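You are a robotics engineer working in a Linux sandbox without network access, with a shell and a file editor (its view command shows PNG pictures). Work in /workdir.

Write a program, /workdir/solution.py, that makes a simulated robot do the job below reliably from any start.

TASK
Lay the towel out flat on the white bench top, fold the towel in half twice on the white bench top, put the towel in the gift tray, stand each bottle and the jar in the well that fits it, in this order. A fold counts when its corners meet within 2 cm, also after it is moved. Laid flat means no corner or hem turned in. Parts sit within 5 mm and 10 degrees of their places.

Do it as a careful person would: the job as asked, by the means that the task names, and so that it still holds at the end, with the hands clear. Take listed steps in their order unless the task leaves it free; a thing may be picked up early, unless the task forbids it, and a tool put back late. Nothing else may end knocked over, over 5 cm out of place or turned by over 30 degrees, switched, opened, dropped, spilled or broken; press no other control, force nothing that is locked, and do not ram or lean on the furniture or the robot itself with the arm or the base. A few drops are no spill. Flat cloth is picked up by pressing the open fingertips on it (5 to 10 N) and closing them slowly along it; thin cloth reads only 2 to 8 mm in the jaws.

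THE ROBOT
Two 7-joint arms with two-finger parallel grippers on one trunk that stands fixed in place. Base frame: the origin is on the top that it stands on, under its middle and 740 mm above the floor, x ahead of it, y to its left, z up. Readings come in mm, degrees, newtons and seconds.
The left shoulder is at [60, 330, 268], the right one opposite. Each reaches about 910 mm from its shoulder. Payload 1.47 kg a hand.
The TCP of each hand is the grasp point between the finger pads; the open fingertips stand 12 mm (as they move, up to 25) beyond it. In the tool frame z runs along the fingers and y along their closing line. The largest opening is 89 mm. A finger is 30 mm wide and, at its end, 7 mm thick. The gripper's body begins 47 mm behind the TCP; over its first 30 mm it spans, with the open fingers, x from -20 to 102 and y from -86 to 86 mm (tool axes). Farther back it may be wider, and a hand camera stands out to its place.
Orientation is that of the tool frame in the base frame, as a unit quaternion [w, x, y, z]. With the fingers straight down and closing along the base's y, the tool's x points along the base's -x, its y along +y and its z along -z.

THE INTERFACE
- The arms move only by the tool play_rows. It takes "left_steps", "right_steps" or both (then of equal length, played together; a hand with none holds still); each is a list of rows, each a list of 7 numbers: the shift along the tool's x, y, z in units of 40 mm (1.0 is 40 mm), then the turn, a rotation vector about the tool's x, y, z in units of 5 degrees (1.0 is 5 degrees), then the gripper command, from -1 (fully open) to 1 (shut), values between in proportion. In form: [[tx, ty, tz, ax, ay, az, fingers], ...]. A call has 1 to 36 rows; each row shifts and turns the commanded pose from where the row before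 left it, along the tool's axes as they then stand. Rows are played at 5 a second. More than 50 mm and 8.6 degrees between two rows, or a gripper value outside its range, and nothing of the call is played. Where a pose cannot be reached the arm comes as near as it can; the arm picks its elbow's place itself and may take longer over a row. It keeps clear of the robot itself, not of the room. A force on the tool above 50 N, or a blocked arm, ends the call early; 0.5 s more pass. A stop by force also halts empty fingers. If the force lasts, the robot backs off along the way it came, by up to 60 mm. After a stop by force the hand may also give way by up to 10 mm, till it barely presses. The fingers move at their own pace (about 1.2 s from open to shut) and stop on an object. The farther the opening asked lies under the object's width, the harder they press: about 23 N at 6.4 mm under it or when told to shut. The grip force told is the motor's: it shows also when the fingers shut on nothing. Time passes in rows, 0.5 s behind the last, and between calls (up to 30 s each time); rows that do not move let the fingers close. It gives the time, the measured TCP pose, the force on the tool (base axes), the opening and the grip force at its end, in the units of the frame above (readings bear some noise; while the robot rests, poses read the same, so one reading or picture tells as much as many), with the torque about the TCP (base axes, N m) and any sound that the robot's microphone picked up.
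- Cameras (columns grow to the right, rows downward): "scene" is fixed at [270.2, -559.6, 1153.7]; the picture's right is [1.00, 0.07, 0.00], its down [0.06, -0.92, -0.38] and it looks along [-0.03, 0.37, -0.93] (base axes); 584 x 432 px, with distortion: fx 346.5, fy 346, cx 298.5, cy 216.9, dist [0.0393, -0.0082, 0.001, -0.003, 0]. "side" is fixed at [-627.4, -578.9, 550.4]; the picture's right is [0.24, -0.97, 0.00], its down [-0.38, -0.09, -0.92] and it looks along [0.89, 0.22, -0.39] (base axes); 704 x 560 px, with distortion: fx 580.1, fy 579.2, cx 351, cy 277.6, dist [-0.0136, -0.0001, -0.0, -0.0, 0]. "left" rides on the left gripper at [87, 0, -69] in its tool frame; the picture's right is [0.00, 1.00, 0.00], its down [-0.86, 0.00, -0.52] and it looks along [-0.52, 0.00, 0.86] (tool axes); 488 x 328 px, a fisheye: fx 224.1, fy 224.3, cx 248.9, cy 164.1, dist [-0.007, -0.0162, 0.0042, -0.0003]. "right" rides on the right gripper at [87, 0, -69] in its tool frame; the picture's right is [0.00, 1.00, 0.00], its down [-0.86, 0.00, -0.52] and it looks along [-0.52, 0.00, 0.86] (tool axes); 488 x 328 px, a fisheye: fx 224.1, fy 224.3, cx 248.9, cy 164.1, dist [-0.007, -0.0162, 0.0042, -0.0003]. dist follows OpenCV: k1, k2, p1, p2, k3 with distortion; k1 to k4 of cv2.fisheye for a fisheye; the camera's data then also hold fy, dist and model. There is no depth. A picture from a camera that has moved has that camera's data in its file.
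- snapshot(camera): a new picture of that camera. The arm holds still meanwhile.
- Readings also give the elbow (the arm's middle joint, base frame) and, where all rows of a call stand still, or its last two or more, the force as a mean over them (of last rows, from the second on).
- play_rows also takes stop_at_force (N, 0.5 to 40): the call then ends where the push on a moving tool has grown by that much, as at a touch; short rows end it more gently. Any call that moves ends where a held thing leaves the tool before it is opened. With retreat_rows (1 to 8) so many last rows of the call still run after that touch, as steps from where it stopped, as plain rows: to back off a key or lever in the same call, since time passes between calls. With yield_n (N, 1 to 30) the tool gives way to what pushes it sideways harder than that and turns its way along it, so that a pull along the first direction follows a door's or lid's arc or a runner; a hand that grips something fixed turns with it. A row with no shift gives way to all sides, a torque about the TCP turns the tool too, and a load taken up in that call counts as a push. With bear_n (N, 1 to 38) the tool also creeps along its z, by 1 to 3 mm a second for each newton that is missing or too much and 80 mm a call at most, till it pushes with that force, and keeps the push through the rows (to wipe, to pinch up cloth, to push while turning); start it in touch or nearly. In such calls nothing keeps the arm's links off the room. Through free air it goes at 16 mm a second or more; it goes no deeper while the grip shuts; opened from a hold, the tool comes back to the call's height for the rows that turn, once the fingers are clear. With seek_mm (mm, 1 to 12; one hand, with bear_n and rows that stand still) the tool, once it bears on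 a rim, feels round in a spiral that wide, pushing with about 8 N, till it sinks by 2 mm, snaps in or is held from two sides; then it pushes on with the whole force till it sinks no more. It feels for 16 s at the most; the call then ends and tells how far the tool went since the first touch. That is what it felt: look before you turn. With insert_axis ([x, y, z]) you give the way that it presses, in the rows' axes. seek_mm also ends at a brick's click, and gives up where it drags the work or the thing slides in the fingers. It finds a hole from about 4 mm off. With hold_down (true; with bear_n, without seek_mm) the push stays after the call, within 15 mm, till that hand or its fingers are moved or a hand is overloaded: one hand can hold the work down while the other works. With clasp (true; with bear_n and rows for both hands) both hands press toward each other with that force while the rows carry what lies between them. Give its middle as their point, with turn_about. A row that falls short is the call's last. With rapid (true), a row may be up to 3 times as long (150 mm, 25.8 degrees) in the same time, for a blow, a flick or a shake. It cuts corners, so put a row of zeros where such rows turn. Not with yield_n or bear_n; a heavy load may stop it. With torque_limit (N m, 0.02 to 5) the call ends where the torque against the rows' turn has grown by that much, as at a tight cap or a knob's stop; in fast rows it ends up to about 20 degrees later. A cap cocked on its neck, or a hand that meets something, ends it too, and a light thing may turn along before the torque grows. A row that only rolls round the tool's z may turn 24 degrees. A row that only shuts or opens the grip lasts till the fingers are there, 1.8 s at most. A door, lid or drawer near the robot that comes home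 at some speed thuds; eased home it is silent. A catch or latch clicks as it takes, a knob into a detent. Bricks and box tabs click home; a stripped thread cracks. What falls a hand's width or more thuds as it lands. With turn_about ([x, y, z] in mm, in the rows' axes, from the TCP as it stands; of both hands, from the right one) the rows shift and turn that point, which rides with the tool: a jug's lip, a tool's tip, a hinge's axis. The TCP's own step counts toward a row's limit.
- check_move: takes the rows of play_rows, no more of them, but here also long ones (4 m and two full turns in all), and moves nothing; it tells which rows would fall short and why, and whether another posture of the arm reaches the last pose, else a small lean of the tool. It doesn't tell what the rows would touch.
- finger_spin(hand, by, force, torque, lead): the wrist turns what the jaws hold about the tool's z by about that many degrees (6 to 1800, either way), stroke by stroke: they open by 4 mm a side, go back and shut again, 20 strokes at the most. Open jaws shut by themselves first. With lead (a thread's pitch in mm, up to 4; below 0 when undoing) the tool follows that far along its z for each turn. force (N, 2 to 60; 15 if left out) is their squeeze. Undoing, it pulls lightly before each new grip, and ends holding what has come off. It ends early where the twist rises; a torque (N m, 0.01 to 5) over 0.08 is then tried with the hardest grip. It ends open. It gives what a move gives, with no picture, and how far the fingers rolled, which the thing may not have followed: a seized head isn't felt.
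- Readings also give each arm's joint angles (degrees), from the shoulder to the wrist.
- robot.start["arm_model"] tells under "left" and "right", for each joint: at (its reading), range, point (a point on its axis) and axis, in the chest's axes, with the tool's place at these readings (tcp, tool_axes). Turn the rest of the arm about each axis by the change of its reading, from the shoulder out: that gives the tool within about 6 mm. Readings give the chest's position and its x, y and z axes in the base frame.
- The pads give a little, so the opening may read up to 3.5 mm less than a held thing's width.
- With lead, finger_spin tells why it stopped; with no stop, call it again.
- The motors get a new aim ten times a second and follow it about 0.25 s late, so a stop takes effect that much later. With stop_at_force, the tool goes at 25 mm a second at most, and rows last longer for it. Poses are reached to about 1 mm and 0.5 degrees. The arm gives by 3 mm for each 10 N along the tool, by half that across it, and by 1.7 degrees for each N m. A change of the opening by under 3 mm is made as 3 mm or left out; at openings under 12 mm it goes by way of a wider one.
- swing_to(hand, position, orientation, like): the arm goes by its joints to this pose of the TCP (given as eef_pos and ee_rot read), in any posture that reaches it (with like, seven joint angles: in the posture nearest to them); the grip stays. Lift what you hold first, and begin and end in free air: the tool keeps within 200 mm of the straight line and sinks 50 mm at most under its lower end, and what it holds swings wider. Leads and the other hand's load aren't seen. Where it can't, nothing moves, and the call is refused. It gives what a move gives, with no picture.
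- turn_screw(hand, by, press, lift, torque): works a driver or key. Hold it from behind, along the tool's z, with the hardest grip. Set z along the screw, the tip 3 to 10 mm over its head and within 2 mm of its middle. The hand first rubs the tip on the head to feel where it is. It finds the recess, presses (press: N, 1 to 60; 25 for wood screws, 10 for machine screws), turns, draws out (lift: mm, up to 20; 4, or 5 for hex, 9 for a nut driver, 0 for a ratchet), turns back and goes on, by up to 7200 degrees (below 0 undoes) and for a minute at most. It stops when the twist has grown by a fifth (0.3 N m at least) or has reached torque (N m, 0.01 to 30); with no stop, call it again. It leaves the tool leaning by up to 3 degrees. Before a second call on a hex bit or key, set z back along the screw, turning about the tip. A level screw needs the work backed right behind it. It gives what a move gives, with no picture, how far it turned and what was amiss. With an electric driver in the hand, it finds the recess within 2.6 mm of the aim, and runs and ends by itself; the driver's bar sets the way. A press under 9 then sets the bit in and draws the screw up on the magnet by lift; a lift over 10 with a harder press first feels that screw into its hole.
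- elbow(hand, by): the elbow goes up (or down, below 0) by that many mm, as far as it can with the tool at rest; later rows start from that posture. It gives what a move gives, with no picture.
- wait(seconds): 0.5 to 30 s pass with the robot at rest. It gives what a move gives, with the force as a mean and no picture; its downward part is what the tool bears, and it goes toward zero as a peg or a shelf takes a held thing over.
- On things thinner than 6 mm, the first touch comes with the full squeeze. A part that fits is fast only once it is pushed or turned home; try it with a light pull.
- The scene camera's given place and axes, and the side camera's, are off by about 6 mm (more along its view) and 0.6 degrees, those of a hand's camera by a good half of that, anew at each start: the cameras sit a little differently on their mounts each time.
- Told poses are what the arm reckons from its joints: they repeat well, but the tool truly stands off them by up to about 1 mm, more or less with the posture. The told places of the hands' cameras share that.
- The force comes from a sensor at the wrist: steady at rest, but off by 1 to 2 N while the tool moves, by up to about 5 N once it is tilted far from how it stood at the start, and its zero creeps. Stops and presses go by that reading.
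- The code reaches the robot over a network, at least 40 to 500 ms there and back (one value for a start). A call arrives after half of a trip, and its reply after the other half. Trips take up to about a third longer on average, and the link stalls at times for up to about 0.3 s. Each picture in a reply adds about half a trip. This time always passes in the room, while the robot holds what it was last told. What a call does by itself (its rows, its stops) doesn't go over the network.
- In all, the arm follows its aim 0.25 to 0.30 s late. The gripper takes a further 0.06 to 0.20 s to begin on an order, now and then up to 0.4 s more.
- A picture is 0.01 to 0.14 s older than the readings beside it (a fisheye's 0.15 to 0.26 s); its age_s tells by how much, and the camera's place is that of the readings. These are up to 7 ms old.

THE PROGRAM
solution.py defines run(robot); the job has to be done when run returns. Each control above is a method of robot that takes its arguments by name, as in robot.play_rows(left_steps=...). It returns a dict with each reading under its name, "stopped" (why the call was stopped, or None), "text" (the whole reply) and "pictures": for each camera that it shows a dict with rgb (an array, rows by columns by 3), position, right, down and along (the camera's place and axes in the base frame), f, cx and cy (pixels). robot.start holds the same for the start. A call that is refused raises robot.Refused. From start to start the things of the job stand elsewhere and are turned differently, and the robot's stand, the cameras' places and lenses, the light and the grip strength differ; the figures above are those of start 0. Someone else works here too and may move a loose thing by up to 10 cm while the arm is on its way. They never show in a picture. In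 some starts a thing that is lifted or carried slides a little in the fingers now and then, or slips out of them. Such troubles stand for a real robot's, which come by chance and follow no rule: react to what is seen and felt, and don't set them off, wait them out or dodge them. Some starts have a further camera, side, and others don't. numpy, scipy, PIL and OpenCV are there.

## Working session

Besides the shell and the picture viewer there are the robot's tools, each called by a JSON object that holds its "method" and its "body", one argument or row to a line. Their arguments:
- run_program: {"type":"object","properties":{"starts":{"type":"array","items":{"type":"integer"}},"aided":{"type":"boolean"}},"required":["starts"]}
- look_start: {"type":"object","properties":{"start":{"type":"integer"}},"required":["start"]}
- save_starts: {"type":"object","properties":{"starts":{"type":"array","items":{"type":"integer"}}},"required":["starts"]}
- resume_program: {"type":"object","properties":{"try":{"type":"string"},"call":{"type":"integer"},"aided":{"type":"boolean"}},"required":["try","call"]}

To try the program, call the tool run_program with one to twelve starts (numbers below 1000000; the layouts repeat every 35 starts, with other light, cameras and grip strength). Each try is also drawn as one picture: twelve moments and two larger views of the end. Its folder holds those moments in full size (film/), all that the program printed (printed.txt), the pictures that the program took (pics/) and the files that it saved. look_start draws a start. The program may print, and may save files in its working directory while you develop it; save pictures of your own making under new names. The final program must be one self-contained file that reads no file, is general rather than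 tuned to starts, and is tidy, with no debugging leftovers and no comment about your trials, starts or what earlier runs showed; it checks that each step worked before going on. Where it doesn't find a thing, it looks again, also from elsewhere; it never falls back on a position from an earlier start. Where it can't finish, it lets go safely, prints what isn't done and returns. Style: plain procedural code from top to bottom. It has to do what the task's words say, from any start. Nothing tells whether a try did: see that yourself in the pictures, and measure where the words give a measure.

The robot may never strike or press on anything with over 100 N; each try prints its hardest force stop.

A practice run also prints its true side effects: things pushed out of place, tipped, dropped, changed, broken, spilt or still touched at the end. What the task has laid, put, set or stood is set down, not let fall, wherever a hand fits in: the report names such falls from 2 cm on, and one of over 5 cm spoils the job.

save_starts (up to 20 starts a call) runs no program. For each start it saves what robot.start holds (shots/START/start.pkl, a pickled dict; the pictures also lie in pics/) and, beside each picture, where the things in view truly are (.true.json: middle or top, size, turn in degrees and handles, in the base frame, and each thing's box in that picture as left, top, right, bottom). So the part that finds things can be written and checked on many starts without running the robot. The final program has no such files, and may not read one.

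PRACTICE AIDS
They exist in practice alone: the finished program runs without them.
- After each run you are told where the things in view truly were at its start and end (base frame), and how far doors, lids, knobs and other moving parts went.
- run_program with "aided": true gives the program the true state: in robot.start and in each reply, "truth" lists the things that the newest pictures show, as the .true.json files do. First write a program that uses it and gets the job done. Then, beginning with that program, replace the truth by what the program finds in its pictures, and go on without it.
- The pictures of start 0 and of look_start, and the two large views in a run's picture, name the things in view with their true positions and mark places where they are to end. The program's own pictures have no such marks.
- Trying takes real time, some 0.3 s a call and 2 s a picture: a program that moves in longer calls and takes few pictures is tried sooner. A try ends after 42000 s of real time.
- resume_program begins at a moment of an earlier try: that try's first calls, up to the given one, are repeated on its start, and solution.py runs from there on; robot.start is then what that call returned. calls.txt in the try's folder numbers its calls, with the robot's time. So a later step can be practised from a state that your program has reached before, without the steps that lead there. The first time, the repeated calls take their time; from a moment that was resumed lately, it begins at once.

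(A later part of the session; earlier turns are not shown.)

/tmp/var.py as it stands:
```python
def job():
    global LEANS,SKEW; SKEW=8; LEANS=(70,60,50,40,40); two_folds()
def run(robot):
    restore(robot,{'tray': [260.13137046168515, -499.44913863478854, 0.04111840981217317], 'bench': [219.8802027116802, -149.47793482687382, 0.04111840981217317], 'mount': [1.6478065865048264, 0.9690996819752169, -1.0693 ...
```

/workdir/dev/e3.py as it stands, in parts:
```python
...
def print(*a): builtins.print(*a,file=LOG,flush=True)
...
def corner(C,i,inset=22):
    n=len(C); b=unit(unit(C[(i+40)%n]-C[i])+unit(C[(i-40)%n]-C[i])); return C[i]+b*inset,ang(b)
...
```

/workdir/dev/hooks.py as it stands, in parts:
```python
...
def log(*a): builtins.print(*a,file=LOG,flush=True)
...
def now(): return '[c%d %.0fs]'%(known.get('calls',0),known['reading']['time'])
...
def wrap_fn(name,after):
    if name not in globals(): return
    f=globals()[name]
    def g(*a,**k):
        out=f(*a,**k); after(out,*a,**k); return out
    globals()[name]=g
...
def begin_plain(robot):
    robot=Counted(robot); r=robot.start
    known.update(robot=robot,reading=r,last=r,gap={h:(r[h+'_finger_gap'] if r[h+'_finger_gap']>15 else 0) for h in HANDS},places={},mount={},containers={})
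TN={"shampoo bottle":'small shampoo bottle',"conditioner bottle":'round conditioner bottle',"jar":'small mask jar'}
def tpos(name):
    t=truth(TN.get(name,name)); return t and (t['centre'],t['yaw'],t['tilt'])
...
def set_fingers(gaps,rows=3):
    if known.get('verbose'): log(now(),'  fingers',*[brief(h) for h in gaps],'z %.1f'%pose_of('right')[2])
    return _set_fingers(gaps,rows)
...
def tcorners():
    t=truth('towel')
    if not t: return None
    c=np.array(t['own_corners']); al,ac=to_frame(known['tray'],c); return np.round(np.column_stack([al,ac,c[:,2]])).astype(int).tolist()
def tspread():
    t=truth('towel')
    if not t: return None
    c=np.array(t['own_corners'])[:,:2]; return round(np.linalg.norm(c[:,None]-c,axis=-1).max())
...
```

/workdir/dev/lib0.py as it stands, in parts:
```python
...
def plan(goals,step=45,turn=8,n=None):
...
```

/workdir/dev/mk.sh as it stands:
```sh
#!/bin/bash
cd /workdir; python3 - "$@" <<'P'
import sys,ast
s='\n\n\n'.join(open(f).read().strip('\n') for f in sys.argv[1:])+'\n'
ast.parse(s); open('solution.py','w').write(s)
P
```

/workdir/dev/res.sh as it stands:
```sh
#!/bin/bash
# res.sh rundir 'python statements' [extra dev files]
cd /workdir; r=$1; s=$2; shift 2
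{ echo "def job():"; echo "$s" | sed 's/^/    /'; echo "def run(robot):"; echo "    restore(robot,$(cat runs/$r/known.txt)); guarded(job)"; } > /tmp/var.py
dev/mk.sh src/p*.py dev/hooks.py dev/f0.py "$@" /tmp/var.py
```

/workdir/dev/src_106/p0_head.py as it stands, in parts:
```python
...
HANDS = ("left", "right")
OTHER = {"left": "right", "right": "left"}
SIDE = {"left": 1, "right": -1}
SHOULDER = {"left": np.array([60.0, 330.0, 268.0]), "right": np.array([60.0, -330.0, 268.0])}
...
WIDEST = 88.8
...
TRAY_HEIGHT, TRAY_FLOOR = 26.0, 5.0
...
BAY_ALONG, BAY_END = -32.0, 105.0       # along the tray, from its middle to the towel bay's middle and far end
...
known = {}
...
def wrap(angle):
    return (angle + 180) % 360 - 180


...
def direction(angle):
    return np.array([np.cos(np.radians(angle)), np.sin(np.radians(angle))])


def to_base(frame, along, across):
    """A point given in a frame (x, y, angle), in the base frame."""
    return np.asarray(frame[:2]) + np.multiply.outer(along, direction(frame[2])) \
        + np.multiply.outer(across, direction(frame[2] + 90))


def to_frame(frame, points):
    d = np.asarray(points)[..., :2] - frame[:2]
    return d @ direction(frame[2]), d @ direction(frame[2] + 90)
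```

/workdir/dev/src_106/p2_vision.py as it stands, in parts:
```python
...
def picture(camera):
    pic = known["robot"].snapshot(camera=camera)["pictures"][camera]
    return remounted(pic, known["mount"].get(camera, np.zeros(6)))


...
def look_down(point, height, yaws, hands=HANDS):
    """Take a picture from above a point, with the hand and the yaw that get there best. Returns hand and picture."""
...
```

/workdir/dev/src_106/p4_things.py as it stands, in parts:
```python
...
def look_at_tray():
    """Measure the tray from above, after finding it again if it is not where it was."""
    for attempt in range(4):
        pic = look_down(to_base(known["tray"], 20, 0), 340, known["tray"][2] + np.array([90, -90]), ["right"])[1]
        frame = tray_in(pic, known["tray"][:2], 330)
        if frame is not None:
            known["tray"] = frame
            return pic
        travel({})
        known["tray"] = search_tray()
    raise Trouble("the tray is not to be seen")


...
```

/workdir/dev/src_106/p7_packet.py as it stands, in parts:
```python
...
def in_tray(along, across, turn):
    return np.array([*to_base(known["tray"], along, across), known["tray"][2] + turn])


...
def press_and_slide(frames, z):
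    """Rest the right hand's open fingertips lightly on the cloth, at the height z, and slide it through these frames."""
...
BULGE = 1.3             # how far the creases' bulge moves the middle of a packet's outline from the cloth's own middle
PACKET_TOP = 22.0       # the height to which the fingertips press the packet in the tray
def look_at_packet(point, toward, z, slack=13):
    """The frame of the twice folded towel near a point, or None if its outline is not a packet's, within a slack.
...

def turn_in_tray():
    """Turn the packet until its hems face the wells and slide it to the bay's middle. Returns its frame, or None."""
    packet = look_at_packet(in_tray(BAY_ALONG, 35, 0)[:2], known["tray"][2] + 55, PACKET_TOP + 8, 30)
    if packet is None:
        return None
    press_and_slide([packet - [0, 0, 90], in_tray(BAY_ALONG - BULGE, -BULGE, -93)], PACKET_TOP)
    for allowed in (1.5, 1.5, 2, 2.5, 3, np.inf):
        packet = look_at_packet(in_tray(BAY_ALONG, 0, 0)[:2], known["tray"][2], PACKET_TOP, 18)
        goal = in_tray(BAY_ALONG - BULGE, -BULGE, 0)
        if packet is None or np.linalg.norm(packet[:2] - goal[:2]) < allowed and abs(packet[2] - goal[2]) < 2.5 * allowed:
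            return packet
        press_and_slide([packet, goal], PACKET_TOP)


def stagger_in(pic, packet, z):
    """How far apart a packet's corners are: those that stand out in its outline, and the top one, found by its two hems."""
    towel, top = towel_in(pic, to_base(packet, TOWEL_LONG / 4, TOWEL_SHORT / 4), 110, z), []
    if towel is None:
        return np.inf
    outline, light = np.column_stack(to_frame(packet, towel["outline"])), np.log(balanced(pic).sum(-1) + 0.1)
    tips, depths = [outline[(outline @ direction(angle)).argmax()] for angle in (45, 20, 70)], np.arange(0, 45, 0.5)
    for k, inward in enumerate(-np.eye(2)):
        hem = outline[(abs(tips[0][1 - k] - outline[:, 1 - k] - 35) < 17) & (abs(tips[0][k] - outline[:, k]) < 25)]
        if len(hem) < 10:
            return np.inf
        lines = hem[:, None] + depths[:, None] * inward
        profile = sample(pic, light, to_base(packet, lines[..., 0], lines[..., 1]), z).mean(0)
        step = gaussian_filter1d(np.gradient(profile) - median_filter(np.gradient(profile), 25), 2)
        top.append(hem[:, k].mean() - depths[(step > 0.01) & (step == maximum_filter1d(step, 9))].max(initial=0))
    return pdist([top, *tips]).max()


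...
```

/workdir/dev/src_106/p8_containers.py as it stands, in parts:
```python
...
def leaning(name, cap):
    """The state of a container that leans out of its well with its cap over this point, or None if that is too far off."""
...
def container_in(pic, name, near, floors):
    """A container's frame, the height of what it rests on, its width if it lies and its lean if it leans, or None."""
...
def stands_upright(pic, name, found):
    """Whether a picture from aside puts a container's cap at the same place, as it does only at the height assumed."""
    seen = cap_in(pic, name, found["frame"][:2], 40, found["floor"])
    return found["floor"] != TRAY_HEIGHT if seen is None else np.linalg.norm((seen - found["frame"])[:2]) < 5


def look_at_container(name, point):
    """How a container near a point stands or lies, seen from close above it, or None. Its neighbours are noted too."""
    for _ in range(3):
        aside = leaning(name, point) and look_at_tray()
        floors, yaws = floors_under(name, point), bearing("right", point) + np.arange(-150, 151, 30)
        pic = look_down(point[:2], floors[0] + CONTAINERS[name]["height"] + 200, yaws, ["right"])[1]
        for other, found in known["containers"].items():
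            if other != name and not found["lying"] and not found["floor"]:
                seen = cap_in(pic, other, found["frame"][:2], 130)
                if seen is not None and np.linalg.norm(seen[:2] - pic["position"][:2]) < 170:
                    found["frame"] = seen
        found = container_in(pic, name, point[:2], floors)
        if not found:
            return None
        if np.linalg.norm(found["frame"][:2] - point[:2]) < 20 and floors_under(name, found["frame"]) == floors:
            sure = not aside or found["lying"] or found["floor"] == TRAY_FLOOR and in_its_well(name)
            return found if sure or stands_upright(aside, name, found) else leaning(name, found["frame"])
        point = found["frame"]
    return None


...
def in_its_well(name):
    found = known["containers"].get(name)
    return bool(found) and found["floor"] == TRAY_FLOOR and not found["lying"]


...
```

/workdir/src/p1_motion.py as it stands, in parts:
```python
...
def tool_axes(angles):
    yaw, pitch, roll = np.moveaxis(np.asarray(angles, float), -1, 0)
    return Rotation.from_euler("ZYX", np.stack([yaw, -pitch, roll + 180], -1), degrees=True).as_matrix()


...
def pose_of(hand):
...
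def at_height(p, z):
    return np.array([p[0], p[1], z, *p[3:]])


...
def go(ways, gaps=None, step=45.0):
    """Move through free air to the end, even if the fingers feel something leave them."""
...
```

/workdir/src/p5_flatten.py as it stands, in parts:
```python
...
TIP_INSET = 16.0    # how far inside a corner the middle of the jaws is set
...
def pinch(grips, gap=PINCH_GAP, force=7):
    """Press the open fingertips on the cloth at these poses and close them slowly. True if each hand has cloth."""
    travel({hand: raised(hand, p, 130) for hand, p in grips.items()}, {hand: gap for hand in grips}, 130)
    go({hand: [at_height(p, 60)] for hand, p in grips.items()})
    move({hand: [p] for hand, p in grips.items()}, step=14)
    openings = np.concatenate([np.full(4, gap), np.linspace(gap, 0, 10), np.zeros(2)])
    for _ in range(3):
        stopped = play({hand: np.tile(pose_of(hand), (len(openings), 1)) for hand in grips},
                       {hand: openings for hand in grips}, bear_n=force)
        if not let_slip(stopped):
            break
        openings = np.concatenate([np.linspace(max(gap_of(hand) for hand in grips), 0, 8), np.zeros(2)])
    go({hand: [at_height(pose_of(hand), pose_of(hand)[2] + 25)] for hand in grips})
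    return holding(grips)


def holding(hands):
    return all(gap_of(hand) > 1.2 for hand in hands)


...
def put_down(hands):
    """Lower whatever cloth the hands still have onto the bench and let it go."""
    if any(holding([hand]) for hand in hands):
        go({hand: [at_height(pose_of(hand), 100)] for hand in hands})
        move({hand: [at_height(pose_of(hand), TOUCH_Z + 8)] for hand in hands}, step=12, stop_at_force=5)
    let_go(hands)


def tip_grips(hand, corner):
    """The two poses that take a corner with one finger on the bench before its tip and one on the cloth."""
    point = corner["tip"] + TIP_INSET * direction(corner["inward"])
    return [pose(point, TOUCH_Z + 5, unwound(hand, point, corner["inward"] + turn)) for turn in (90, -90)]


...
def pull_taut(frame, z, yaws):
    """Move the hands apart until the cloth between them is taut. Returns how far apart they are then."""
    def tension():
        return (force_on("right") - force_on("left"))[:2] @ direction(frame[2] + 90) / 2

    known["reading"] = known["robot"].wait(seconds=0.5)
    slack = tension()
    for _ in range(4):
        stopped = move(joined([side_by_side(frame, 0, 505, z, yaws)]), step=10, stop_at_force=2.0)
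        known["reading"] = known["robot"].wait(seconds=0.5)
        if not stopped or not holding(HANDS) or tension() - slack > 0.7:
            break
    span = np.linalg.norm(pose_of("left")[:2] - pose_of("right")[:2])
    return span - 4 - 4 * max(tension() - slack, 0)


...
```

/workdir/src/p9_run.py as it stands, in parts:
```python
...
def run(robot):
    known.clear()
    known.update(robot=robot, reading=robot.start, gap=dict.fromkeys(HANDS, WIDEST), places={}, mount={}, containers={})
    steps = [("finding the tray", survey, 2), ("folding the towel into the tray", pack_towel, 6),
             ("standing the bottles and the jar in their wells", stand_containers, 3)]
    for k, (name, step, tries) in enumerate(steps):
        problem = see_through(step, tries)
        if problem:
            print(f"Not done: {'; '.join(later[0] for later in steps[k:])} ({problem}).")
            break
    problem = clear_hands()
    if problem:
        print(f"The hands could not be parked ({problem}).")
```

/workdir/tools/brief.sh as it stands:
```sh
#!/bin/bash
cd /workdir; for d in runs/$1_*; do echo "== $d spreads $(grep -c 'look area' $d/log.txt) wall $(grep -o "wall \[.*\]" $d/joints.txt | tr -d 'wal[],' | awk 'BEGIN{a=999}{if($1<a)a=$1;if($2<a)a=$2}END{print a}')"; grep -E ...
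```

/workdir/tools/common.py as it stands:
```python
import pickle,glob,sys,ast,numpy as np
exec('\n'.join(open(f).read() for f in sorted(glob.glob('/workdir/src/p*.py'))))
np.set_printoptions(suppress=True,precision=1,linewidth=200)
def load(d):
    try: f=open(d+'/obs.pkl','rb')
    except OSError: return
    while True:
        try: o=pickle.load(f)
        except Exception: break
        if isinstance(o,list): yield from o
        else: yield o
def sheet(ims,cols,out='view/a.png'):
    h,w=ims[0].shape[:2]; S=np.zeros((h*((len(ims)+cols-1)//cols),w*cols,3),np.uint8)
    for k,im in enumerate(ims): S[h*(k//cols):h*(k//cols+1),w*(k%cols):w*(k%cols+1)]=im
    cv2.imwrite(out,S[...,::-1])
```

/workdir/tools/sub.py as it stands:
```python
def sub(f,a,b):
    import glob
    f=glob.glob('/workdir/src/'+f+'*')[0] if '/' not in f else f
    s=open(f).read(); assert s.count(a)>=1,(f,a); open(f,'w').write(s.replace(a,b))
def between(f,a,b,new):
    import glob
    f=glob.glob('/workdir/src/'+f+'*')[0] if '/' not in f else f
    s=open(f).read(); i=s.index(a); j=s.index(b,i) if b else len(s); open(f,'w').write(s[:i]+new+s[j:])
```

```bash
cd /workdir && python3 - <<'P'
exec(open('/workdir/tools/sub.py').read())
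sub('p0','OTHER = {"left": "right", "right": "left"}\n','')
sub('p4','    for attempt in range(4):\n        pic = look_down(to_base(known["tray"], 20','    for _ in range(4):\n        pic = look_down(to_base(known["tray"], 20')
sub('p9','for k, (name, step, tries) in enumerate(steps):','for k, (_, step, tries) in enumerate(steps):')
sub('p9','''    known.update(robot=robot, reading=robot.start, gap=dict.fromkeys(HANDS, WIDEST), places={}, mount={}, containers={})''',
'''    known.update(robot=robot, reading=robot.start, gap=dict.fromkeys(HANDS, WIDEST), places={}, mount={}, missed=[],
                 containers={})''')
sub('p9','''stand_containers, 3)]''','''stand_containers, 3),
             ("keeping the towel folded and in its place", towel_still_in_place, 2)]''')
sub('p5','''    return holding(grips)
''','''    missed = [p[:2] for hand, p in grips.items() if not holding([hand])]
    known["missed"] = known["missed"] + missed if missed else []
    return not missed
''')
sub('p5','''    """The two poses that take a corner with one finger on the bench before its tip and one on the cloth."""
    point = corner["tip"] + TIP_INSET * direction(corner["inward"])
''','''    """The two poses that take a corner with one finger before its tip, or farther in after repeated misses there."""
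    misses = sum(np.linalg.norm(corner["tip"] - point) < 70 for point in known["missed"])
    point = corner["tip"] + np.clip(misses, 1, 3) * TIP_INSET * direction(corner["inward"])
''')
sub('p5','go({hand: [at_height(pose_of(hand), 100)] for hand in hands})','go({hand: [at_height(pose_of(hand), min(pose_of(hand)[2], 100))] for hand in hands})')
between('p7','def turn_in_tray','def stagger_in','''def centre_in_bay(allowances):
    """Slide the packet toward the bay's middle, once for each allowance that it exceeds. Returns its frame, or None."""
    for allowed in (*allowances, np.inf):
        packet = look_at_packet(in_tray(BAY_ALONG, 0, 0)[:2], known["tray"][2], PACKET_TOP, 18)
        goal = in_tray(BAY_ALONG - BULGE, -BULGE, 0)
        if packet is None or max(np.linalg.norm(packet[:2] - goal[:2]), abs(packet[2] - goal[2]) / 2.5) < allowed:
            return packet
        press_and_slide([packet, goal], PACKET_TOP)


def turn_in_tray():
    """Turn the packet until its hems face the wells and slide it to the bay's middle. Returns its frame, or None."""
    packet = look_at_packet(in_tray(BAY_ALONG, 35, 0)[:2], known["tray"][2] + 55, PACKET_TOP + 8, 30)
    if packet is None:
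        return None
    press_and_slide([packet - [0, 0, 90], in_tray(BAY_ALONG - BULGE, -BULGE, -93)], PACKET_TOP)
    return centre_in_bay((1.5, 1.5, 2, 2.5, 3))


def towel_still_in_place():
    return centre_in_bay((4, 2, 3)) is not None


''')
sub('/workdir/dev/hooks.py','places={},mount={},containers={})','places={},mount={},missed=[],containers={})')
P
cat > dev/ontowel.py <<'E'
_carry=carry; DONE=set()
def carry(name,plan,stops):
    if sys._getframe(1).f_code.co_name=='seat_container' and len(stops)==1 and name not in DONE and name in WHO:
        DONE.add(name); al,ac,tilt=WHO[name]
        p=stops[-1].copy(); p[:2]+=al*direction(known['tray'][2])+ac*direction(known['tray'][2]+90)
        _carry(name,plan,[p]); p=pose_of('right')
        R=Rotation.from_rotvec([*(-tilt*direction(known['tray'][2]+90)),0],degrees=True).as_matrix()
        foot=p[:3]-[0,0,plan['hold']]; y,pi,r=Rotation.from_matrix(R@tool_axes(p[3:])).as_euler('ZYX',degrees=True)
        go({'right':[np.array([*(foot+R@[0,0,plan['hold']]),p[3]+wrap(y-p[3]),-pi,wrap(r-180)])]})
        g=known['gap']['right']; set_fingers({'right':88},2)
        go({'right':[at_height(pose_of('right'),200)]}); set_fingers({'right':g},4); pic=picture('right')
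        log(now(),'INJECT',name,tpos(name),tcorners(),tspread()); return
    _carry(name,plan,stops)
wrap_fn('transfer',lambda out,name,*a: log(now(),'  towel',tcorners(),tspread()))
TRIES=3
E
dev/res.sh 107_start163 "global WHO
WHO={'conditioner bottle':(-22,-5,32)}
log(see_through(stand_containers,3)); log(see_through(towel_still_in_place,2)); clear_hands()" dev/ontowel.py
```

```text
(no output)
```

{"method": "resume_program", "body": {
  "try": "107_start163",
  "call": 120,
  "aided": true
}}

```text
start 163: the program ran to its end; ended at 635 s after 224 calls; force stops 0; side effects: none; picture: runs/108_start163/film.png
truly, at the start (base frame, mm): towel middle [289.0, -48.0, 19.0], its own corners [[289.0, -122.0, 3.0], [379.0, -31.0, 3.0], [157.0, 77.0, 5.0], [266.0, -161.0, 21.0]], 34% lying open; white bench top top [320.0, -250.0, 0.0], turned -90.0 degrees; tray top [328.0, -600.0, 5.0], turned -90.0 degrees; round conditioner bottle middle [94.0, -728.0, 44.0], turned 70.0 degrees; small shampoo bottle middle [559.0, -755.0, 51.0], turned -16.0 degrees; small mask jar middle [105.0, -637.0, 23.0], turned 85.0 degrees; gift tray middle [360.0, -600.0, 13.0], turned -90.0 degrees
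truly, at the end (base frame, mm): towel middle [329.0, -600.0, 16.0], its own corners [[424.0, -537.0, 27.0], [433.0, -534.0, 19.0], [430.0, -533.0, 13.0], [430.0, -527.0, 8.0]], 26% lying open; white bench top top [320.0, -250.0, 0.0], turned -90.0 degrees; tray top [328.0, -603.0, 5.0], turned -90.0 degrees; round conditioner bottle middle [501.0, -537.0, 49.0], turned 40.0 degrees; small shampoo bottle middle [500.0, -595.0, 56.0], turned -90.0 degrees; small mask jar middle [502.0, -666.0, 28.0], turned 55.0 degrees; gift tray middle [360.0, -602.0, 13.0], turned -90.0 degrees
```

```bash
cd /workdir; d=$(ls -d runs/* | tail -1); echo $d; cut -c1-200 $d/log.txt | sed 's/np.float64//g; s/, /,/g'
```

```text
runs/108_start163
[c3 291s] tray [358.2,-604.1,0.2] ([360.0,-602.0,13.0],-90.0,0)
[c6 294s] look shampoo bottle ([558.1,-755.1,163.9],0.0,0,0.0) ([559.0,-755.0,51.0],-16.0,0)
[c9 298s] look jar ([105.1,-637.4,-0.2],0.0,0,0.0) ([105.0,-637.0,23.0],85.0,0)
[c12 300s] look conditioner bottle ([94.2,-728.0,0.0],0.0,0,0.0) ([94.0,-728.0,44.0],70.0,0)
[c14 302s] look conditioner bottle ([94.3,-728.2,-0.1],0.0,0,0.0) ([94.0,-728.0,44.0],70.0,0)
[c22 313s] capd conditioner bottle -13.5
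[c23 314s] take conditioner bottle ([94.3,-728.2,56.0,-90.1,0.0,0.0],32.0,180,'m',50.0,'ahead',-0.1) r [94,-729,76,-90] gap 31.2/16N F[0,0,-1]
[c26 323s] capd conditioner bottle -13.5
[c26 323s] well conditioner bottle True [498.3,-538.9,90.2] ([573.0,-472.0,89.0],71.0,0)
[c28 326s] capd conditioner bottle -13.5
[c34 334s] INJECT conditioner bottle ([449.0,-544.0,49.0],64.0,0) [[65,67,28],[72,70,19],[71,72,13],[71,77,8]] 12
[c34 334s] seat conditioner bottle False r [447,-544,200,-90] gap 25.2/0N F[0,0,0]
[c35 335s]   towel [[65,67,28],[72,70,19],[71,72,13],[71,77,8]] 12
[c37 338s] look conditioner bottle None ([449.0,-544.0,49.0],64.0,0)
[c40 341s] tray [359.4,-602.5,-0.3] ([360.0,-602.0,13.0],-90.0,0)
[c42 343s] parallax conditioner bottle None
[c42 343s] look conditioner bottle ([449.8,-544.4,-173.2],26.0,0,53.1) ([449.0,-544.0,49.0],64.0,0)
[c44 346s] tray [359.6,-602.2,0.3] ([360.0,-602.0,13.0],-90.0,0)
[c47 350s] parallax conditioner bottle None
[c47 350s] look conditioner bottle ([448.8,-544.5,-171.2],26.0,0,53.1) ([449.0,-544.0,49.0],64.0,0)
[c53 363s] take conditioner bottle None r [473,-540,177,9] gap 48.0/0N F[1,0,0]
[c54 364s]   towel [[64,65,28],[71,68,19],[70,70,13],[70,75,8]] 12
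[c57 370s] tray [359.6,-602.7,0.3] ([360.0,-602.0,13.0],-90.0,0)
[c59 372s] parallax conditioner bottle None
[c59 372s] look conditioner bottle ([448.3,-544.2,-172.3],26.0,0,53.1) ([449.0,-544.0,49.0],64.0,0)
[c61 375s] tray [359.5,-603.0,0.3] ([360.0,-602.0,13.0],-90.0,0)
[c63 377s] parallax conditioner bottle None
[c63 377s] look conditioner bottle ([448.6,-544.1,-172.7],26.0,0,53.1) ([449.0,-544.0,49.0],64.0,0)
[c69 389s] take conditioner bottle None r [473,-540,176,7] gap 48.5/0N F[1,0,0]
[c70 390s]   towel [[64,66,28],[71,69,19],[70,71,13],[70,76,8]] 12
[c72 394s] tray [359.4,-603.2,0.2] ([360.0,-602.0,13.0],-90.0,0)
[c74 396s] parallax conditioner bottle None
[c74 396s] look conditioner bottle ([448.4,-544.2,-172.9],26.0,0,53.1) ([449.0,-544.0,49.0],65.0,0)
[c76 398s] tray [359.7,-602.8,0.2] ([360.0,-602.0,13.0],-90.0,0)
[c78 400s] parallax conditioner bottle None
[c78 400s] look conditioner bottle ([448.4,-543.9,-172.8],26.0,0,53.1) ([449.0,-544.0,49.0],65.0,0)
[c84 413s] take conditioner bottle None r [474,-540,175,8] gap 48.5/0N F[1,0,0]
[c85 414s]   towel [[64,66,28],[71,68,19],[70,70,13],[70,75,8]] 12
[c87 417s] tray [360.6,-602.0,0.3] ([360.0,-602.0,13.0],-90.0,0)
[c89 419s] parallax conditioner bottle None
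[c89 419s] look conditioner bottle ([448.3,-544.3,-171.5],26.0,0,53.1) ([449.0,-544.0,49.0],65.0,0)
[c93 427s] look jar ([104.7,-636.7,-0.0],0.0,0,0.0) ([105.0,-637.0,23.0],85.0,0)
[c101 439s] capd jar 17.5
[c102 440s] take jar ([104.7,-636.7,49.0,-75.0,0.0,0.0],46.0,165,'m',15.0,'ahead',0.4) r [105,-636,70,-75] gap 46.1/20N F[1,0,-1]
[c104 446s] capd jar 17.0
[c104 446s] well jar True [501.0,-665.9,90.3] ([588.0,-618.0,67.0],55.0,0)
[c106 449s] capd jar 17.5
[c109 455s] seat jar True r [502,-665,54,-105] gap 62.4/0N F[1,0,0]
[c110 456s]   towel [[63,65,28],[70,68,19],[69,70,13],[69,75,8]] 12
[c113 460s] tray [359.7,-601.6,0.3] ([360.0,-602.0,13.0],-90.0,0)
[c115 463s] look jar ([501.5,-666.5,-0.1],5.0,0,0.0) ([502.0,-666.0,28.0],55.0,0)
[c117 465s] look shampoo bottle ([558.6,-755.8,164.4],0.0,0,0.0) ([559.0,-755.0,51.0],-16.0,0)
[c125 477s] capd shampoo bottle -6.0
[c126 478s] take shampoo bottle ([558.6,-755.8,74.0,-15.6,0.0,0.0],26.0,180,'m',14.3,'ahead',-0.4) r [558,-755,94,-15] gap 25.2/17N F[1,0,-1]
[c128 484s] capd shampoo bottle -6.0
[c128 484s] well shampoo bottle True [500.1,-595.8,90.3] ([576.0,-531.0,95.0],-90.0,1)
[c130 486s] capd shampoo bottle -6.0
[c133 491s] seat shampoo bottle True r [500,-596,79,-90] gap 41.5/0N F[1,0,0]
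[c134 494s]   towel [[64,64,28],[71,67,19],[70,69,13],[70,74,8]] 12
[c136 496s] tray [360.2,-602.3,0.3] ([360.0,-602.0,13.0],-90.0,0)
[c138 498s] look shampoo bottle ([499.4,-595.7,90.9],5.0,0,0.0) ([500.0,-595.0,56.0],-90.0,0)
[c138 498s] Traceback (most recent call last):
  File "solution.py",line 2078,in logged
    try: return step()
                ~~~~^^
  File "solution.py",line 1909,in stand_containers
    raise Trouble(f"not in its well: the {' and the '.join(missing)}")
<run_path>.Trouble: not in its well: the conditioner bottle

[c141 503s] clear_hands
[c143 506s] tray [360.2,-601.7,0.4] ([360.0,-602.0,13.0],-90.0,0)
[c145 508s] tray [360.2,-602.0,0.4] ([360.0,-602.0,13.0],-90.0,0)
[c149 512s] STILL WOUND right [-50.6,-0.7,31.8,119.2,-16.4,58.0,81.0]
[c149 512s] look shampoo bottle ([499.7,-595.3,91.2],5.0,0,0.0) ([500.0,-595.0,56.0],-90.0,0)
[c151 514s] tray [359.9,-602.1,0.3] ([360.0,-602.0,13.0],-90.0,0)
[c153 516s] look jar ([501.9,-666.9,0.0],5.0,0,0.0) ([502.0,-666.0,28.0],55.0,0)
[c155 518s] tray [359.4,-601.9,0.3] ([360.0,-602.0,13.0],-90.0,0)
[c158 522s] parallax conditioner bottle None
[c158 522s] look conditioner bottle ([449.1,-544.5,-170.8],26.0,0,53.1) ([449.0,-544.0,49.0],65.0,0)
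[c160 524s] tray [360.3,-602.1,0.3] ([360.0,-602.0,13.0],-90.0,0)
[c162 526s] parallax conditioner bottle None
[c162 526s] look conditioner bottle ([449.7,-544.6,-170.9],26.0,0,53.1) ([449.0,-544.0,49.0],65.0,0)
[c169 540s] capd conditioner bottle 23.5
[c170 541s] take conditioner bottle ([474.1,-540.7,55.8,9.1,53.1,0.0],32.0,None,'m',-1.1,'ahead',-23.9) r [473,-541,83,9] gap 29.5/10N F[1,0,0]
[c173 551s] ASIDE conditioner bottle [469.1,-381.5,56.0,67.8,0.0,0.0] ([467.0,-386.0,16.0],157.0,90)
[c174 553s]   towel [[64,65,27],[73,68,19],[70,70,13],[70,75,8]] 12
[c178 558s] look conditioner bottle ([467.1,-387.5,70.0],0.0,32,0.0) ([467.0,-386.0,16.0],157.0,90)
[c180 560s] look conditioner bottle ([467.1,-387.5,70.0],0.0,32,0.0) ([467.0,-386.0,16.0],157.0,90)
[c187 573s] capd conditioner bottle 23.5
[c188 574s] take conditioner bottle ([470.5,-378.1,32.0,70.0,-25.0,0.0],32.0,None,'m',161.3,'ahead',-9.4) r [470,-378,52,70] gap 30.7/17N F[1,0,-1]
[c191 585s] ASIDE conditioner bottle [469.1,-381.5,54.0,-112.2,65.0,0.0] ([463.0,-398.0,44.0],-66.0,0)
[c192 587s]   towel [[64,65,27],[73,68,19],[70,70,13],[70,75,8]] 12
[c196 592s] look conditioner bottle ([463.2,-398.3,0.2],0.0,0,0.0) ([463.0,-398.0,44.0],-66.0,0)
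[c198 595s] look conditioner bottle ([463.3,-398.5,-0.0],0.0,0,0.0) ([463.0,-398.0,44.0],-66.0,0)
[c206 607s] capd conditioner bottle -13.0
[c207 608s] take conditioner bottle ([463.3,-398.5,56.0,-15.0,0.0,0.0],32.0,0,'m',17.8,'ahead',0.3) r [463,-400,76,-15] gap 31.2/17N F[1,0,-1]
[c209 613s] capd conditioner bottle -13.0
[c209 613s] well conditioner bottle True [500.2,-536.6,90.3] ([575.0,-601.0,95.0],40.0,0)
[c211 615s] capd conditioner bottle -12.0
[c214 621s] seat conditioner bottle True r [501,-538,61,90] gap 47.5/0N F[1,0,1]
[c215 623s]   towel [[64,65,27],[73,68,19],[70,69,13],[70,75,8]] 12
[c217 625s] tray [359.7,-603.2,0.3] ([360.0,-602.0,13.0],-90.0,0)
[c219 627s] look conditioner bottle ([500.7,-537.3,0.1],5.0,0,0.0) ([501.0,-537.0,49.0],40.0,0)
None
[c221 630s] packet True [-32.3,-0.1] [142.4,217.4] fill 0.92 1.4 true [-30.9,2.7] 12
None
[c224 635s] clear_hands
```

```bash
cd /workdir; python3 - <<'P'
exec(open('/workdir/tools/common.py').read())
E=[]
for d in sorted(glob.glob('/workdir/runs/10[67]_*')):
    last=None
    for o in load(d):
        T={t['name']:t for t in o.get('all') or []}
        if 'towel' in T and 'tray' in T: last=T
    if last:
        tr=last['tray']; fr=np.array([*tr['top'][:2],tr['yaw']+90]); e=to_frame(fr,np.array(last['towel']['centre'])); E.append(e); print(d[-8:],np.round(e,1),last['towel'].get('yaw'),tr['yaw'])
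print(np.mean(E,0),np.std(E,0)); print(last['towel'],last['tray'])
P
python3 - <<'P'
exec(open('/workdir/tools/sub.py').read())
sub('p8','''    return found["floor"] != TRAY_HEIGHT if seen is None else np.linalg.norm((seen - found["frame"])[:2]) < 5''',
'''    return found["floor"] <= TRAY_FLOOR if seen is None else np.linalg.norm((seen - found["frame"])[:2]) < 5''')
sub('p8','''            sure = not aside or found["lying"] or found["floor"] == TRAY_FLOOR and in_its_well(name)
            return found if sure or stands_upright(aside, name, found) else leaning(name, found["frame"])
''','''            if not aside or found["lying"] or found["floor"] == TRAY_FLOOR and in_its_well(name):
                return found
            states = (container_in(pic, name, point[:2], [floor]) for floor in floors)
            upright = (state for state in states if state and not state["lying"] and stands_upright(aside, name, state))
            return next(upright, None) or leaning(name, found["frame"])
''')
P
dev/res.sh 107_start163 "global WHO
WHO={'conditioner bottle':(-45,-10,50),'shampoo bottle':(-30,0,40),'jar':(-60,10,50)}
log(see_through(stand_containers,3)); log(see_through(towel_still_in_place,2)); clear_hands()" dev/ontowel.py
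```

```text
start106 [1. 0.] None -90.0
start108 [0. 0.] None -90.0
start110 [3. 1.] None -90.0
start113 [0. 1.] None -90.0
start116 [-1.  1.] None -90.0
start119 [0. 1.] None -90.0
start123 [2. 2.] None -90.0
start131 [0. 0.] None -90.0
start144 [1. 3.] None -90.0
start150 [0. 1.] None -90.0
start152 [2. 1.] None -89.0
start157 [-2. -0.] None -90.0
start159 [0. 1.] None -90.0
start160 [2. 0.] None -90.0
start162 [2. 1.] None -90.0
start163 [1. 2.] None -90.0
start164 [-2. -1.] None -90.0
start168 [3. 2.] None -90.0
start169 [0. 0.] None -90.0
start170 [-1.  3.] None -90.0
[0.6 0.9] [1.4 1. ]
{'name': 'towel', 'centre': [328.0, -294.0, 17.0], 'corners': [[434.0, -228.0, 8.0], [219.0, -239.0, 8.0], [226.0, -369.0, 22.0], [433.0, -367.0, 9.0]], 'top_z': 34.0, 'own_corners': [[419.0, -233.0, 28.0], [432.0, -228.0, 19.0], [432.0, -231.0, 14.0], [434.0, -228.0, 8.0]], 'lies_open': 0.26} {'name': 'tray', 'top': [329.0, -297.0, 5.0], 'size': [193.0, 274.0], 'yaw': -90.0}
```

{"method": "resume_program", "body": {
  "try": "107_start163",
  "call": 120,
  "aided": true
}}

```text
start 163: the program ran to its end; ended at 972 s after 480 calls; force stops 0; side effects: none; picture: runs/109_start163/film.png
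truly, at the start (base frame, mm): towel middle [289.0, -48.0, 19.0], its own corners [[289.0, -122.0, 3.0], [379.0, -31.0, 3.0], [157.0, 77.0, 5.0], [266.0, -161.0, 21.0]], 34% lying open; white bench top top [320.0, -250.0, 0.0], turned -90.0 degrees; tray top [328.0, -600.0, 5.0], turned -90.0 degrees; round conditioner bottle middle [94.0, -728.0, 44.0], turned 70.0 degrees; small shampoo bottle middle [559.0, -755.0, 51.0], turned -16.0 degrees; small mask jar middle [105.0, -637.0, 23.0], turned 85.0 degrees; gift tray middle [360.0, -600.0, 13.0], turned -90.0 degrees
truly, at the end (base frame, mm): towel middle [334.0, -602.0, 16.0], its own corners [[427.0, -535.0, 27.0], [437.0, -537.0, 19.0], [435.0, -535.0, 13.0], [434.0, -530.0, 8.0]], 26% lying open; white bench top top [320.0, -250.0, 0.0], turned -90.0 degrees; tray top [335.0, -602.0, 5.0], turned -87.0 degrees; round conditioner bottle middle [424.0, -517.0, 21.0], turned -88.0 degrees; small shampoo bottle middle [508.0, -589.0, 56.0], turned 92.0 degrees; small mask jar middle [510.0, -658.0, 28.0], turned 122.0 degrees; gift tray middle [367.0, -600.0, 13.0], turned -87.0 degrees
```

```bash
cd /workdir; d=$(ls -d runs/* | tail -1); echo $d; grep -vE "capd|\] tray" $d/log.txt | cut -c1-200 | sed 's/np.float64//g; s/, /,/g'
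```

```text
runs/109_start163
[c6 294s] look shampoo bottle ([558.3,-755.2,164.4],0.0,0,0.0) ([559.0,-755.0,51.0],-16.0,0)
[c9 298s] look jar ([105.0,-637.1,-0.1],0.0,0,0.0) ([105.0,-637.0,23.0],85.0,0)
[c12 300s] look conditioner bottle ([94.2,-728.3,-0.1],0.0,0,0.0) ([94.0,-728.0,44.0],70.0,0)
[c14 302s] look conditioner bottle ([94.0,-728.2,-0.1],0.0,0,0.0) ([94.0,-728.0,44.0],70.0,0)
[c23 315s] take conditioner bottle ([94.0,-728.2,56.0,-90.1,0.0,0.0],32.0,180,'m',50.0,'ahead',-0.2) r [94,-729,76,-90] gap 31.2/16N F[1,-1,-1]
[c26 324s] well conditioner bottle True [500.1,-536.3,90.4] ([575.0,-469.0,89.0],71.0,0)
[c34 335s] INJECT conditioner bottle ([419.0,-521.0,21.0],-90.0,90) [[63,63,27],[74,61,19],[71,63,13],[71,67,8]] 11
[c34 335s] seat conditioner bottle False r [412,-548,201,-90] gap 25.2/0N F[0,0,0]
[c35 336s]   towel [[63,63,27],[74,61,19],[71,63,13],[71,67,8]] 11
[c37 339s] look conditioner bottle None ([419.0,-521.0,21.0],-90.0,90)
[c43 346s] look conditioner bottle ([345.9,-519.6,0.0],26.0,32,0.0) ([419.0,-521.0,21.0],-90.0,90)
[c45 348s] look conditioner bottle ([345.9,-519.6,0.0],26.0,32,0.0) ([419.0,-521.0,21.0],-90.0,90)
[c53 365s] take conditioner bottle None r [355,-520,175,0] gap 48.5/0N F[0,0,0]
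[c54 366s]   towel [[63,63,27],[74,61,19],[71,63,13],[71,67,8]] 11
[c56 368s] look conditioner bottle ([345.9,-519.6,0.0],26.0,32,0.0) ([419.0,-521.0,21.0],-90.0,90)
[c58 370s] look conditioner bottle ([345.9,-519.6,0.0],26.0,32,0.0) ([419.0,-521.0,21.0],-90.0,90)
[c66 385s] take conditioner bottle None r [355,-520,175,0] gap 47.5/0N F[1,0,0]
[c67 386s]   towel [[63,63,27],[74,61,19],[71,63,13],[71,68,8]] 11
[c69 388s] look conditioner bottle ([345.9,-519.6,0.0],26.0,32,0.0) ([419.0,-521.0,21.0],-90.0,90)
[c71 390s] look conditioner bottle ([345.9,-519.6,0.0],26.0,32,0.0) ([419.0,-521.0,21.0],-90.0,90)
[c79 406s] take conditioner bottle None r [356,-520,175,0] gap 48.5/0N F[1,0,0]
[c80 407s]   towel [[63,63,28],[74,61,19],[71,63,13],[71,67,8]] 11
[c82 409s] look conditioner bottle ([345.9,-517.6,0.0],26.0,32,0.0) ([420.0,-521.0,21.0],-90.0,90)
[c86 416s] look jar ([104.9,-637.4,0.1],0.0,0,0.0) ([105.0,-637.0,23.0],85.0,0)
[c95 428s] take jar ([104.9,-637.4,49.0,-74.9,0.0,0.0],46.0,165,'m',15.0,'ahead',0.0) r [106,-638,69,-74] gap 46.1/18N F[0,0,-1]
[c97 433s] well jar True [500.9,-665.7,90.4] ([589.0,-619.0,67.0],54.0,0)
[c105 445s] INJECT jar ([445.0,-670.0,36.0],49.0,39) [[63,63,28],[74,61,19],[71,63,13],[71,67,8]] 11
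[c105 445s] seat jar False r [403,-656,200,-100] gap 39.1/0N F[0,0,0]
[c106 446s]   towel [[63,63,28],[74,61,19],[71,63,13],[71,67,8]] 11
[c111 455s] look jar None ([445.0,-670.0,36.0],49.0,39)
[c114 458s] look jar ([452.5,-676.0,0.2],7.0,0,0.0) ([445.0,-670.0,36.0],49.0,39)
[c116 460s] look jar ([452.5,-676.1,0.4],7.0,0,0.0) ([445.0,-670.0,36.0],49.0,39)
[c125 473s] take jar None r [452,-676,177,-74] gap 61.9/0N F[1,0,0]
[c126 474s]   towel [[66,64,28],[76,61,19],[74,63,13],[73,68,8]] 10
[c128 476s] look jar ([454.3,-675.3,-0.2],7.0,0,0.0) ([449.0,-669.0,36.0],46.0,31)
[c130 477s] look jar ([455.1,-675.8,-0.2],7.0,0,0.0) ([449.0,-669.0,36.0],46.0,31)
[c139 487s] take jar ([455.1,-675.8,56.0,-75.2,0.0,0.0],46.0,165,'m',15.0,'ahead',-0.0) r [455,-675,76,-75] gap 46.8/22N F[0,0,-1]
[c145 495s] well jar True [506.9,-664.4,91.2] ([596.0,-609.0,71.0],14.0,27)
   STOP [c151 501s] stopped in row 5 (right hand): it sank and bears again,or is held from two sides; the commanded pose is now the measured one
[c152 510s] seat jar True r [506,-669,57,-102] gap 61.7/0N F[1,0,0]
[c153 512s]   towel [[62,69,28],[73,65,19],[71,67,13],[70,72,8]] 11
[c157 516s] parallax jar None
[c157 516s] look jar ([506.9,-668.4,-101.4],26.0,0,40.9) ([509.0,-659.0,36.0],14.0,41)
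[c161 521s] parallax jar None
[c161 521s] look jar ([506.9,-670.4,-99.4],26.0,0,50.5) ([509.0,-659.0,36.0],14.0,41)
[c169 532s] take jar ([505.8,-677.3,52.5,-99.4,0.0,0.0],46.0,None,'m',7.7,'ahead',-6.4) r [506,-676,72,-100] gap 46.1/16N F[1,0,-1]
[c172 542s] ASIDE jar [343.7,-784.2,49.0,47.0,50.5,0.0] ([346.0,-782.0,23.0],165.0,0)
[c173 544s]   towel [[62,63,28],[73,60,19],[71,62,13],[70,67,8]] 11
[c175 546s] look jar ([345.9,-782.4,0.1],0.0,0,0.0) ([346.0,-782.0,23.0],165.0,0)
[c177 548s] look jar ([345.3,-781.8,-0.2],0.0,0,0.0) ([346.0,-782.0,23.0],165.0,0)
[c186 561s] take jar ([345.3,-781.8,49.0,-60.2,0.0,0.0],46.0,165,'m',15.0,'ahead',0.5) r [345,-781,68,-60] gap 45.6/19N F[1,0,-1]
[c188 566s] well jar True [509.1,-657.5,92.2] ([594.0,-610.0,68.0],122.0,0)
[c193 574s] seat jar True r [509,-657,53,-103] gap 61.2/0N F[1,0,0]
[c194 576s]   towel [[62,63,28],[73,60,19],[71,62,13],[70,67,8]] 11
[c198 580s] look jar ([508.6,-658.5,0.1],5.0,0,0.0) ([509.0,-657.0,28.0],122.0,0)
[c200 582s] look shampoo bottle ([558.4,-755.1,165.3],0.0,0,0.0) ([559.0,-755.0,51.0],-16.0,0)
[c209 597s] take shampoo bottle ([558.4,-755.1,74.0,-14.7,0.0,0.0],26.0,180,'m',34.5,'ahead',0.4) r [558,-756,94,-15] gap 25.2/18N F[1,0,-1]
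[c211 602s] well shampoo bottle True [506.5,-587.6,92.2] ([579.0,-521.0,95.0],-88.0,0)
[c219 612s] INJECT shampoo bottle ([410.0,-589.0,36.0],-89.0,89) [[63,62,27],[74,59,19],[71,61,13],[70,66,8]] 11
[c219 612s] seat shampoo bottle False r [429,-590,201,-88] gap 18.7/0N F[1,0,0]
[c220 613s]   towel [[63,62,27],[74,59,19],[71,61,13],[70,66,8]] 11
[c222 616s] look shampoo bottle None ([410.0,-589.0,36.0],-89.0,89)
[c227 622s] look shampoo bottle ([411.9,-589.6,180.0],26.0,38,0.0) ([410.0,-589.0,36.0],-89.0,89)
[c229 624s] look shampoo bottle ([411.9,-589.6,180.0],26.0,38,0.0) ([410.0,-589.0,36.0],-89.0,89)
[c237 640s] take shampoo bottle ([401.9,-589.6,54.9,-180.0,-25.0,0.0],38.0,None,'m',-0.6,'ahead',-9.9) r [402,-589,75,-180] gap 37.2/27N F[1,0,-1]
[c240 652s] ASIDE shampoo bottle [343.5,-784.0,61.0,47.0,65.0,0.0] ([359.0,-768.0,51.0],137.0,0)
[c241 654s]   towel [[63,63,27],[74,59,19],[71,61,13],[70,66,8]] 11
[c247 661s] look shampoo bottle ([358.2,-768.5,137.4],0.0,0,0.0) ([359.0,-768.0,51.0],137.0,0)
[c249 663s] look shampoo bottle ([357.9,-768.2,136.8],0.0,0,0.0) ([359.0,-768.0,51.0],137.0,0)
[c258 676s] take shampoo bottle ([357.9,-768.2,74.0,-43.2,0.0,0.0],26.0,180,'m',34.5,'ahead',-0.2) r [357,-768,94,-43] gap 25.2/16N F[1,0,-1]
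[c260 681s] well shampoo bottle True [506.5,-587.6,92.2] ([580.0,-522.0,96.0],92.0,1)
[c265 689s] seat shampoo bottle True r [507,-588,79,-88] gap 41.3/0N F[1,0,0]
[c266 691s]   towel [[63,63,27],[74,59,19],[71,61,13],[70,66,8]] 11
[c270 694s] look shampoo bottle ([507.2,-588.7,92.6],5.0,0,0.0) ([508.0,-588.0,56.0],92.0,0)
[c270 694s] Traceback (most recent call last):
  File "solution.py",line 2081,in logged
    try: return step()
                ~~~~^^
  File "solution.py",line 1912,in stand_containers
    raise Trouble(f"not in its well: the {' and the '.join(missing)}")
<run_path>.Trouble: not in its well: the conditioner bottle

[c273 700s] clear_hands
[c279 707s] look shampoo bottle ([507.4,-588.7,92.3],5.0,0,0.0) ([508.0,-588.0,56.0],92.0,0)
[c283 711s] look jar ([509.0,-658.8,-0.0],5.0,0,0.0) ([509.0,-657.0,28.0],122.0,0)
[c289 718s] look conditioner bottle None ([424.0,-516.0,21.0],-88.0,90)
[c296 724s] look conditioner bottle None ([424.0,-516.0,21.0],-88.0,90)
[c302 730s] look conditioner bottle None ([424.0,-516.0,21.0],-88.0,90)
[c306 735s] look conditioner bottle None ([424.0,-516.0,21.0],-88.0,90)
[c308 737s] look conditioner bottle ([350.2,-515.9,0.0],26.0,32,0.0) ([424.0,-516.0,21.0],-88.0,90)
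[c314 743s] look conditioner bottle None ([424.0,-516.0,21.0],-88.0,90)
[c321 749s] look conditioner bottle None ([424.0,-516.0,21.0],-88.0,90)
[c327 756s] look conditioner bottle None ([424.0,-516.0,21.0],-88.0,90)
[c331 761s] look conditioner bottle None ([424.0,-516.0,21.0],-88.0,90)
[c333 765s] look conditioner bottle ([350.2,-515.9,0.0],26.0,32,0.0) ([424.0,-516.0,21.0],-88.0,90)
[c341 782s] take conditioner bottle None r [361,-516,175,0] gap 48.5/0N F[1,0,0]
[c342 783s]   towel [[61,63,27],[72,59,19],[69,61,13],[68,66,8]] 11
[c344 785s] look conditioner bottle ([350.2,-515.9,0.0],26.0,32,0.0) ([424.0,-516.0,21.0],-88.0,90)
[c346 786s] look conditioner bottle ([350.2,-515.9,0.0],26.0,32,0.0) ([424.0,-516.0,21.0],-88.0,90)
[c354 803s] take conditioner bottle None r [361,-516,175,0] gap 48.5/0N F[1,0,0]
[c355 804s]   towel [[61,62,27],[71,59,19],[69,61,13],[68,65,8]] 10
[c357 807s] look conditioner bottle ([350.2,-515.9,0.0],26.0,32,0.0) ([424.0,-516.0,21.0],-88.0,90)
[c359 808s] look conditioner bottle ([350.2,-515.9,0.0],26.0,32,0.0) ([424.0,-516.0,21.0],-88.0,90)
[c367 825s] take conditioner bottle None r [360,-516,175,0] gap 47.5/0N F[1,0,0]
[c368 826s]   towel [[61,62,26],[71,59,19],[69,61,13],[68,65,8]] 10
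[c371 830s] look conditioner bottle ([350.2,-515.9,0.0],26.0,32,0.0) ([424.0,-517.0,21.0],-88.0,90)
[c371 830s] Traceback (most recent call last):
  File "solution.py",line 2081,in logged
    try: return step()
                ~~~~^^
  File "solution.py",line 1912,in stand_containers
    raise Trouble(f"not in its well: the {' and the '.join(missing)}")
<run_path>.Trouble: not in its well: the conditioner bottle

[c374 833s] clear_hands
[c381 842s] look shampoo bottle ([507.4,-589.7,92.6],5.0,0,0.0) ([508.0,-588.0,56.0],92.0,0)
[c385 846s] look jar ([509.7,-659.2,0.0],5.0,0,0.0) ([509.0,-658.0,28.0],122.0,0)
[c391 853s] look conditioner bottle None ([424.0,-517.0,21.0],-88.0,90)
[c398 859s] look conditioner bottle None ([424.0,-517.0,21.0],-88.0,90)
[c404 866s] look conditioner bottle None ([424.0,-517.0,21.0],-88.0,90)
[c408 871s] look conditioner bottle None ([424.0,-517.0,21.0],-88.0,90)
[c410 874s] look conditioner bottle ([351.5,-515.0,0.0],26.0,32,0.0) ([424.0,-517.0,21.0],-88.0,90)
[c416 880s] look conditioner bottle None ([424.0,-517.0,21.0],-88.0,90)
[c423 885s] look conditioner bottle None ([424.0,-517.0,21.0],-88.0,90)
[c429 892s] look conditioner bottle None ([424.0,-517.0,21.0],-88.0,90)
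[c433 897s] look conditioner bottle None ([424.0,-517.0,21.0],-88.0,90)
[c435 900s] look conditioner bottle ([351.5,-517.0,0.0],26.0,32,0.0) ([424.0,-517.0,21.0],-88.0,90)
[c443 916s] take conditioner bottle None r [362,-516,175,0] gap 48.5/0N F[1,0,0]
[c444 917s]   towel [[63,63,27],[73,60,19],[71,61,13],[70,66,8]] 10
[c446 919s] look conditioner bottle ([349.5,-517.0,0.0],26.0,32,0.0) ([424.0,-517.0,21.0],-88.0,90)
[c448 921s] look conditioner bottle ([349.5,-517.0,0.0],26.0,32,0.0) ([424.0,-517.0,21.0],-88.0,90)
[c456 936s] take conditioner bottle None r [361,-517,174,0] gap 48.0/0N F[1,0,0]
[c457 937s]   towel [[63,62,27],[73,59,19],[71,61,13],[70,66,8]] 10
[c459 939s] look conditioner bottle ([349.5,-517.0,0.0],26.0,32,0.0) ([424.0,-517.0,21.0],-88.0,90)
[c461 940s] look conditioner bottle ([349.5,-517.0,0.0],26.0,32,0.0) ([424.0,-517.0,21.0],-88.0,90)
[c469 956s] take conditioner bottle None r [360,-516,175,0] gap 47.5/0N F[1,0,0]
[c470 957s]   towel [[63,62,27],[73,59,19],[71,61,13],[70,66,8]] 10
[c472 959s] look conditioner bottle ([349.5,-517.0,0.0],26.0,32,0.0) ([424.0,-517.0,21.0],-88.0,90)
[c472 959s] Traceback (most recent call last):
  File "solution.py",line 2081,in logged
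    try: return step()
                ~~~~^^
  File "solution.py",line 1912,in stand_containers
    raise Trouble(f"not in its well: the {' and the '.join(missing)}")
<run_path>.Trouble: not in its well: the conditioner bottle

[c475 963s] clear_hands
not in its well: the conditioner bottle
[c477 966s] packet True [-34.4,-2.0] [141.8,220.1] fill 0.92 2.2 true [-33.2,-0.4] 10
None
[c480 972s] clear_hands
```

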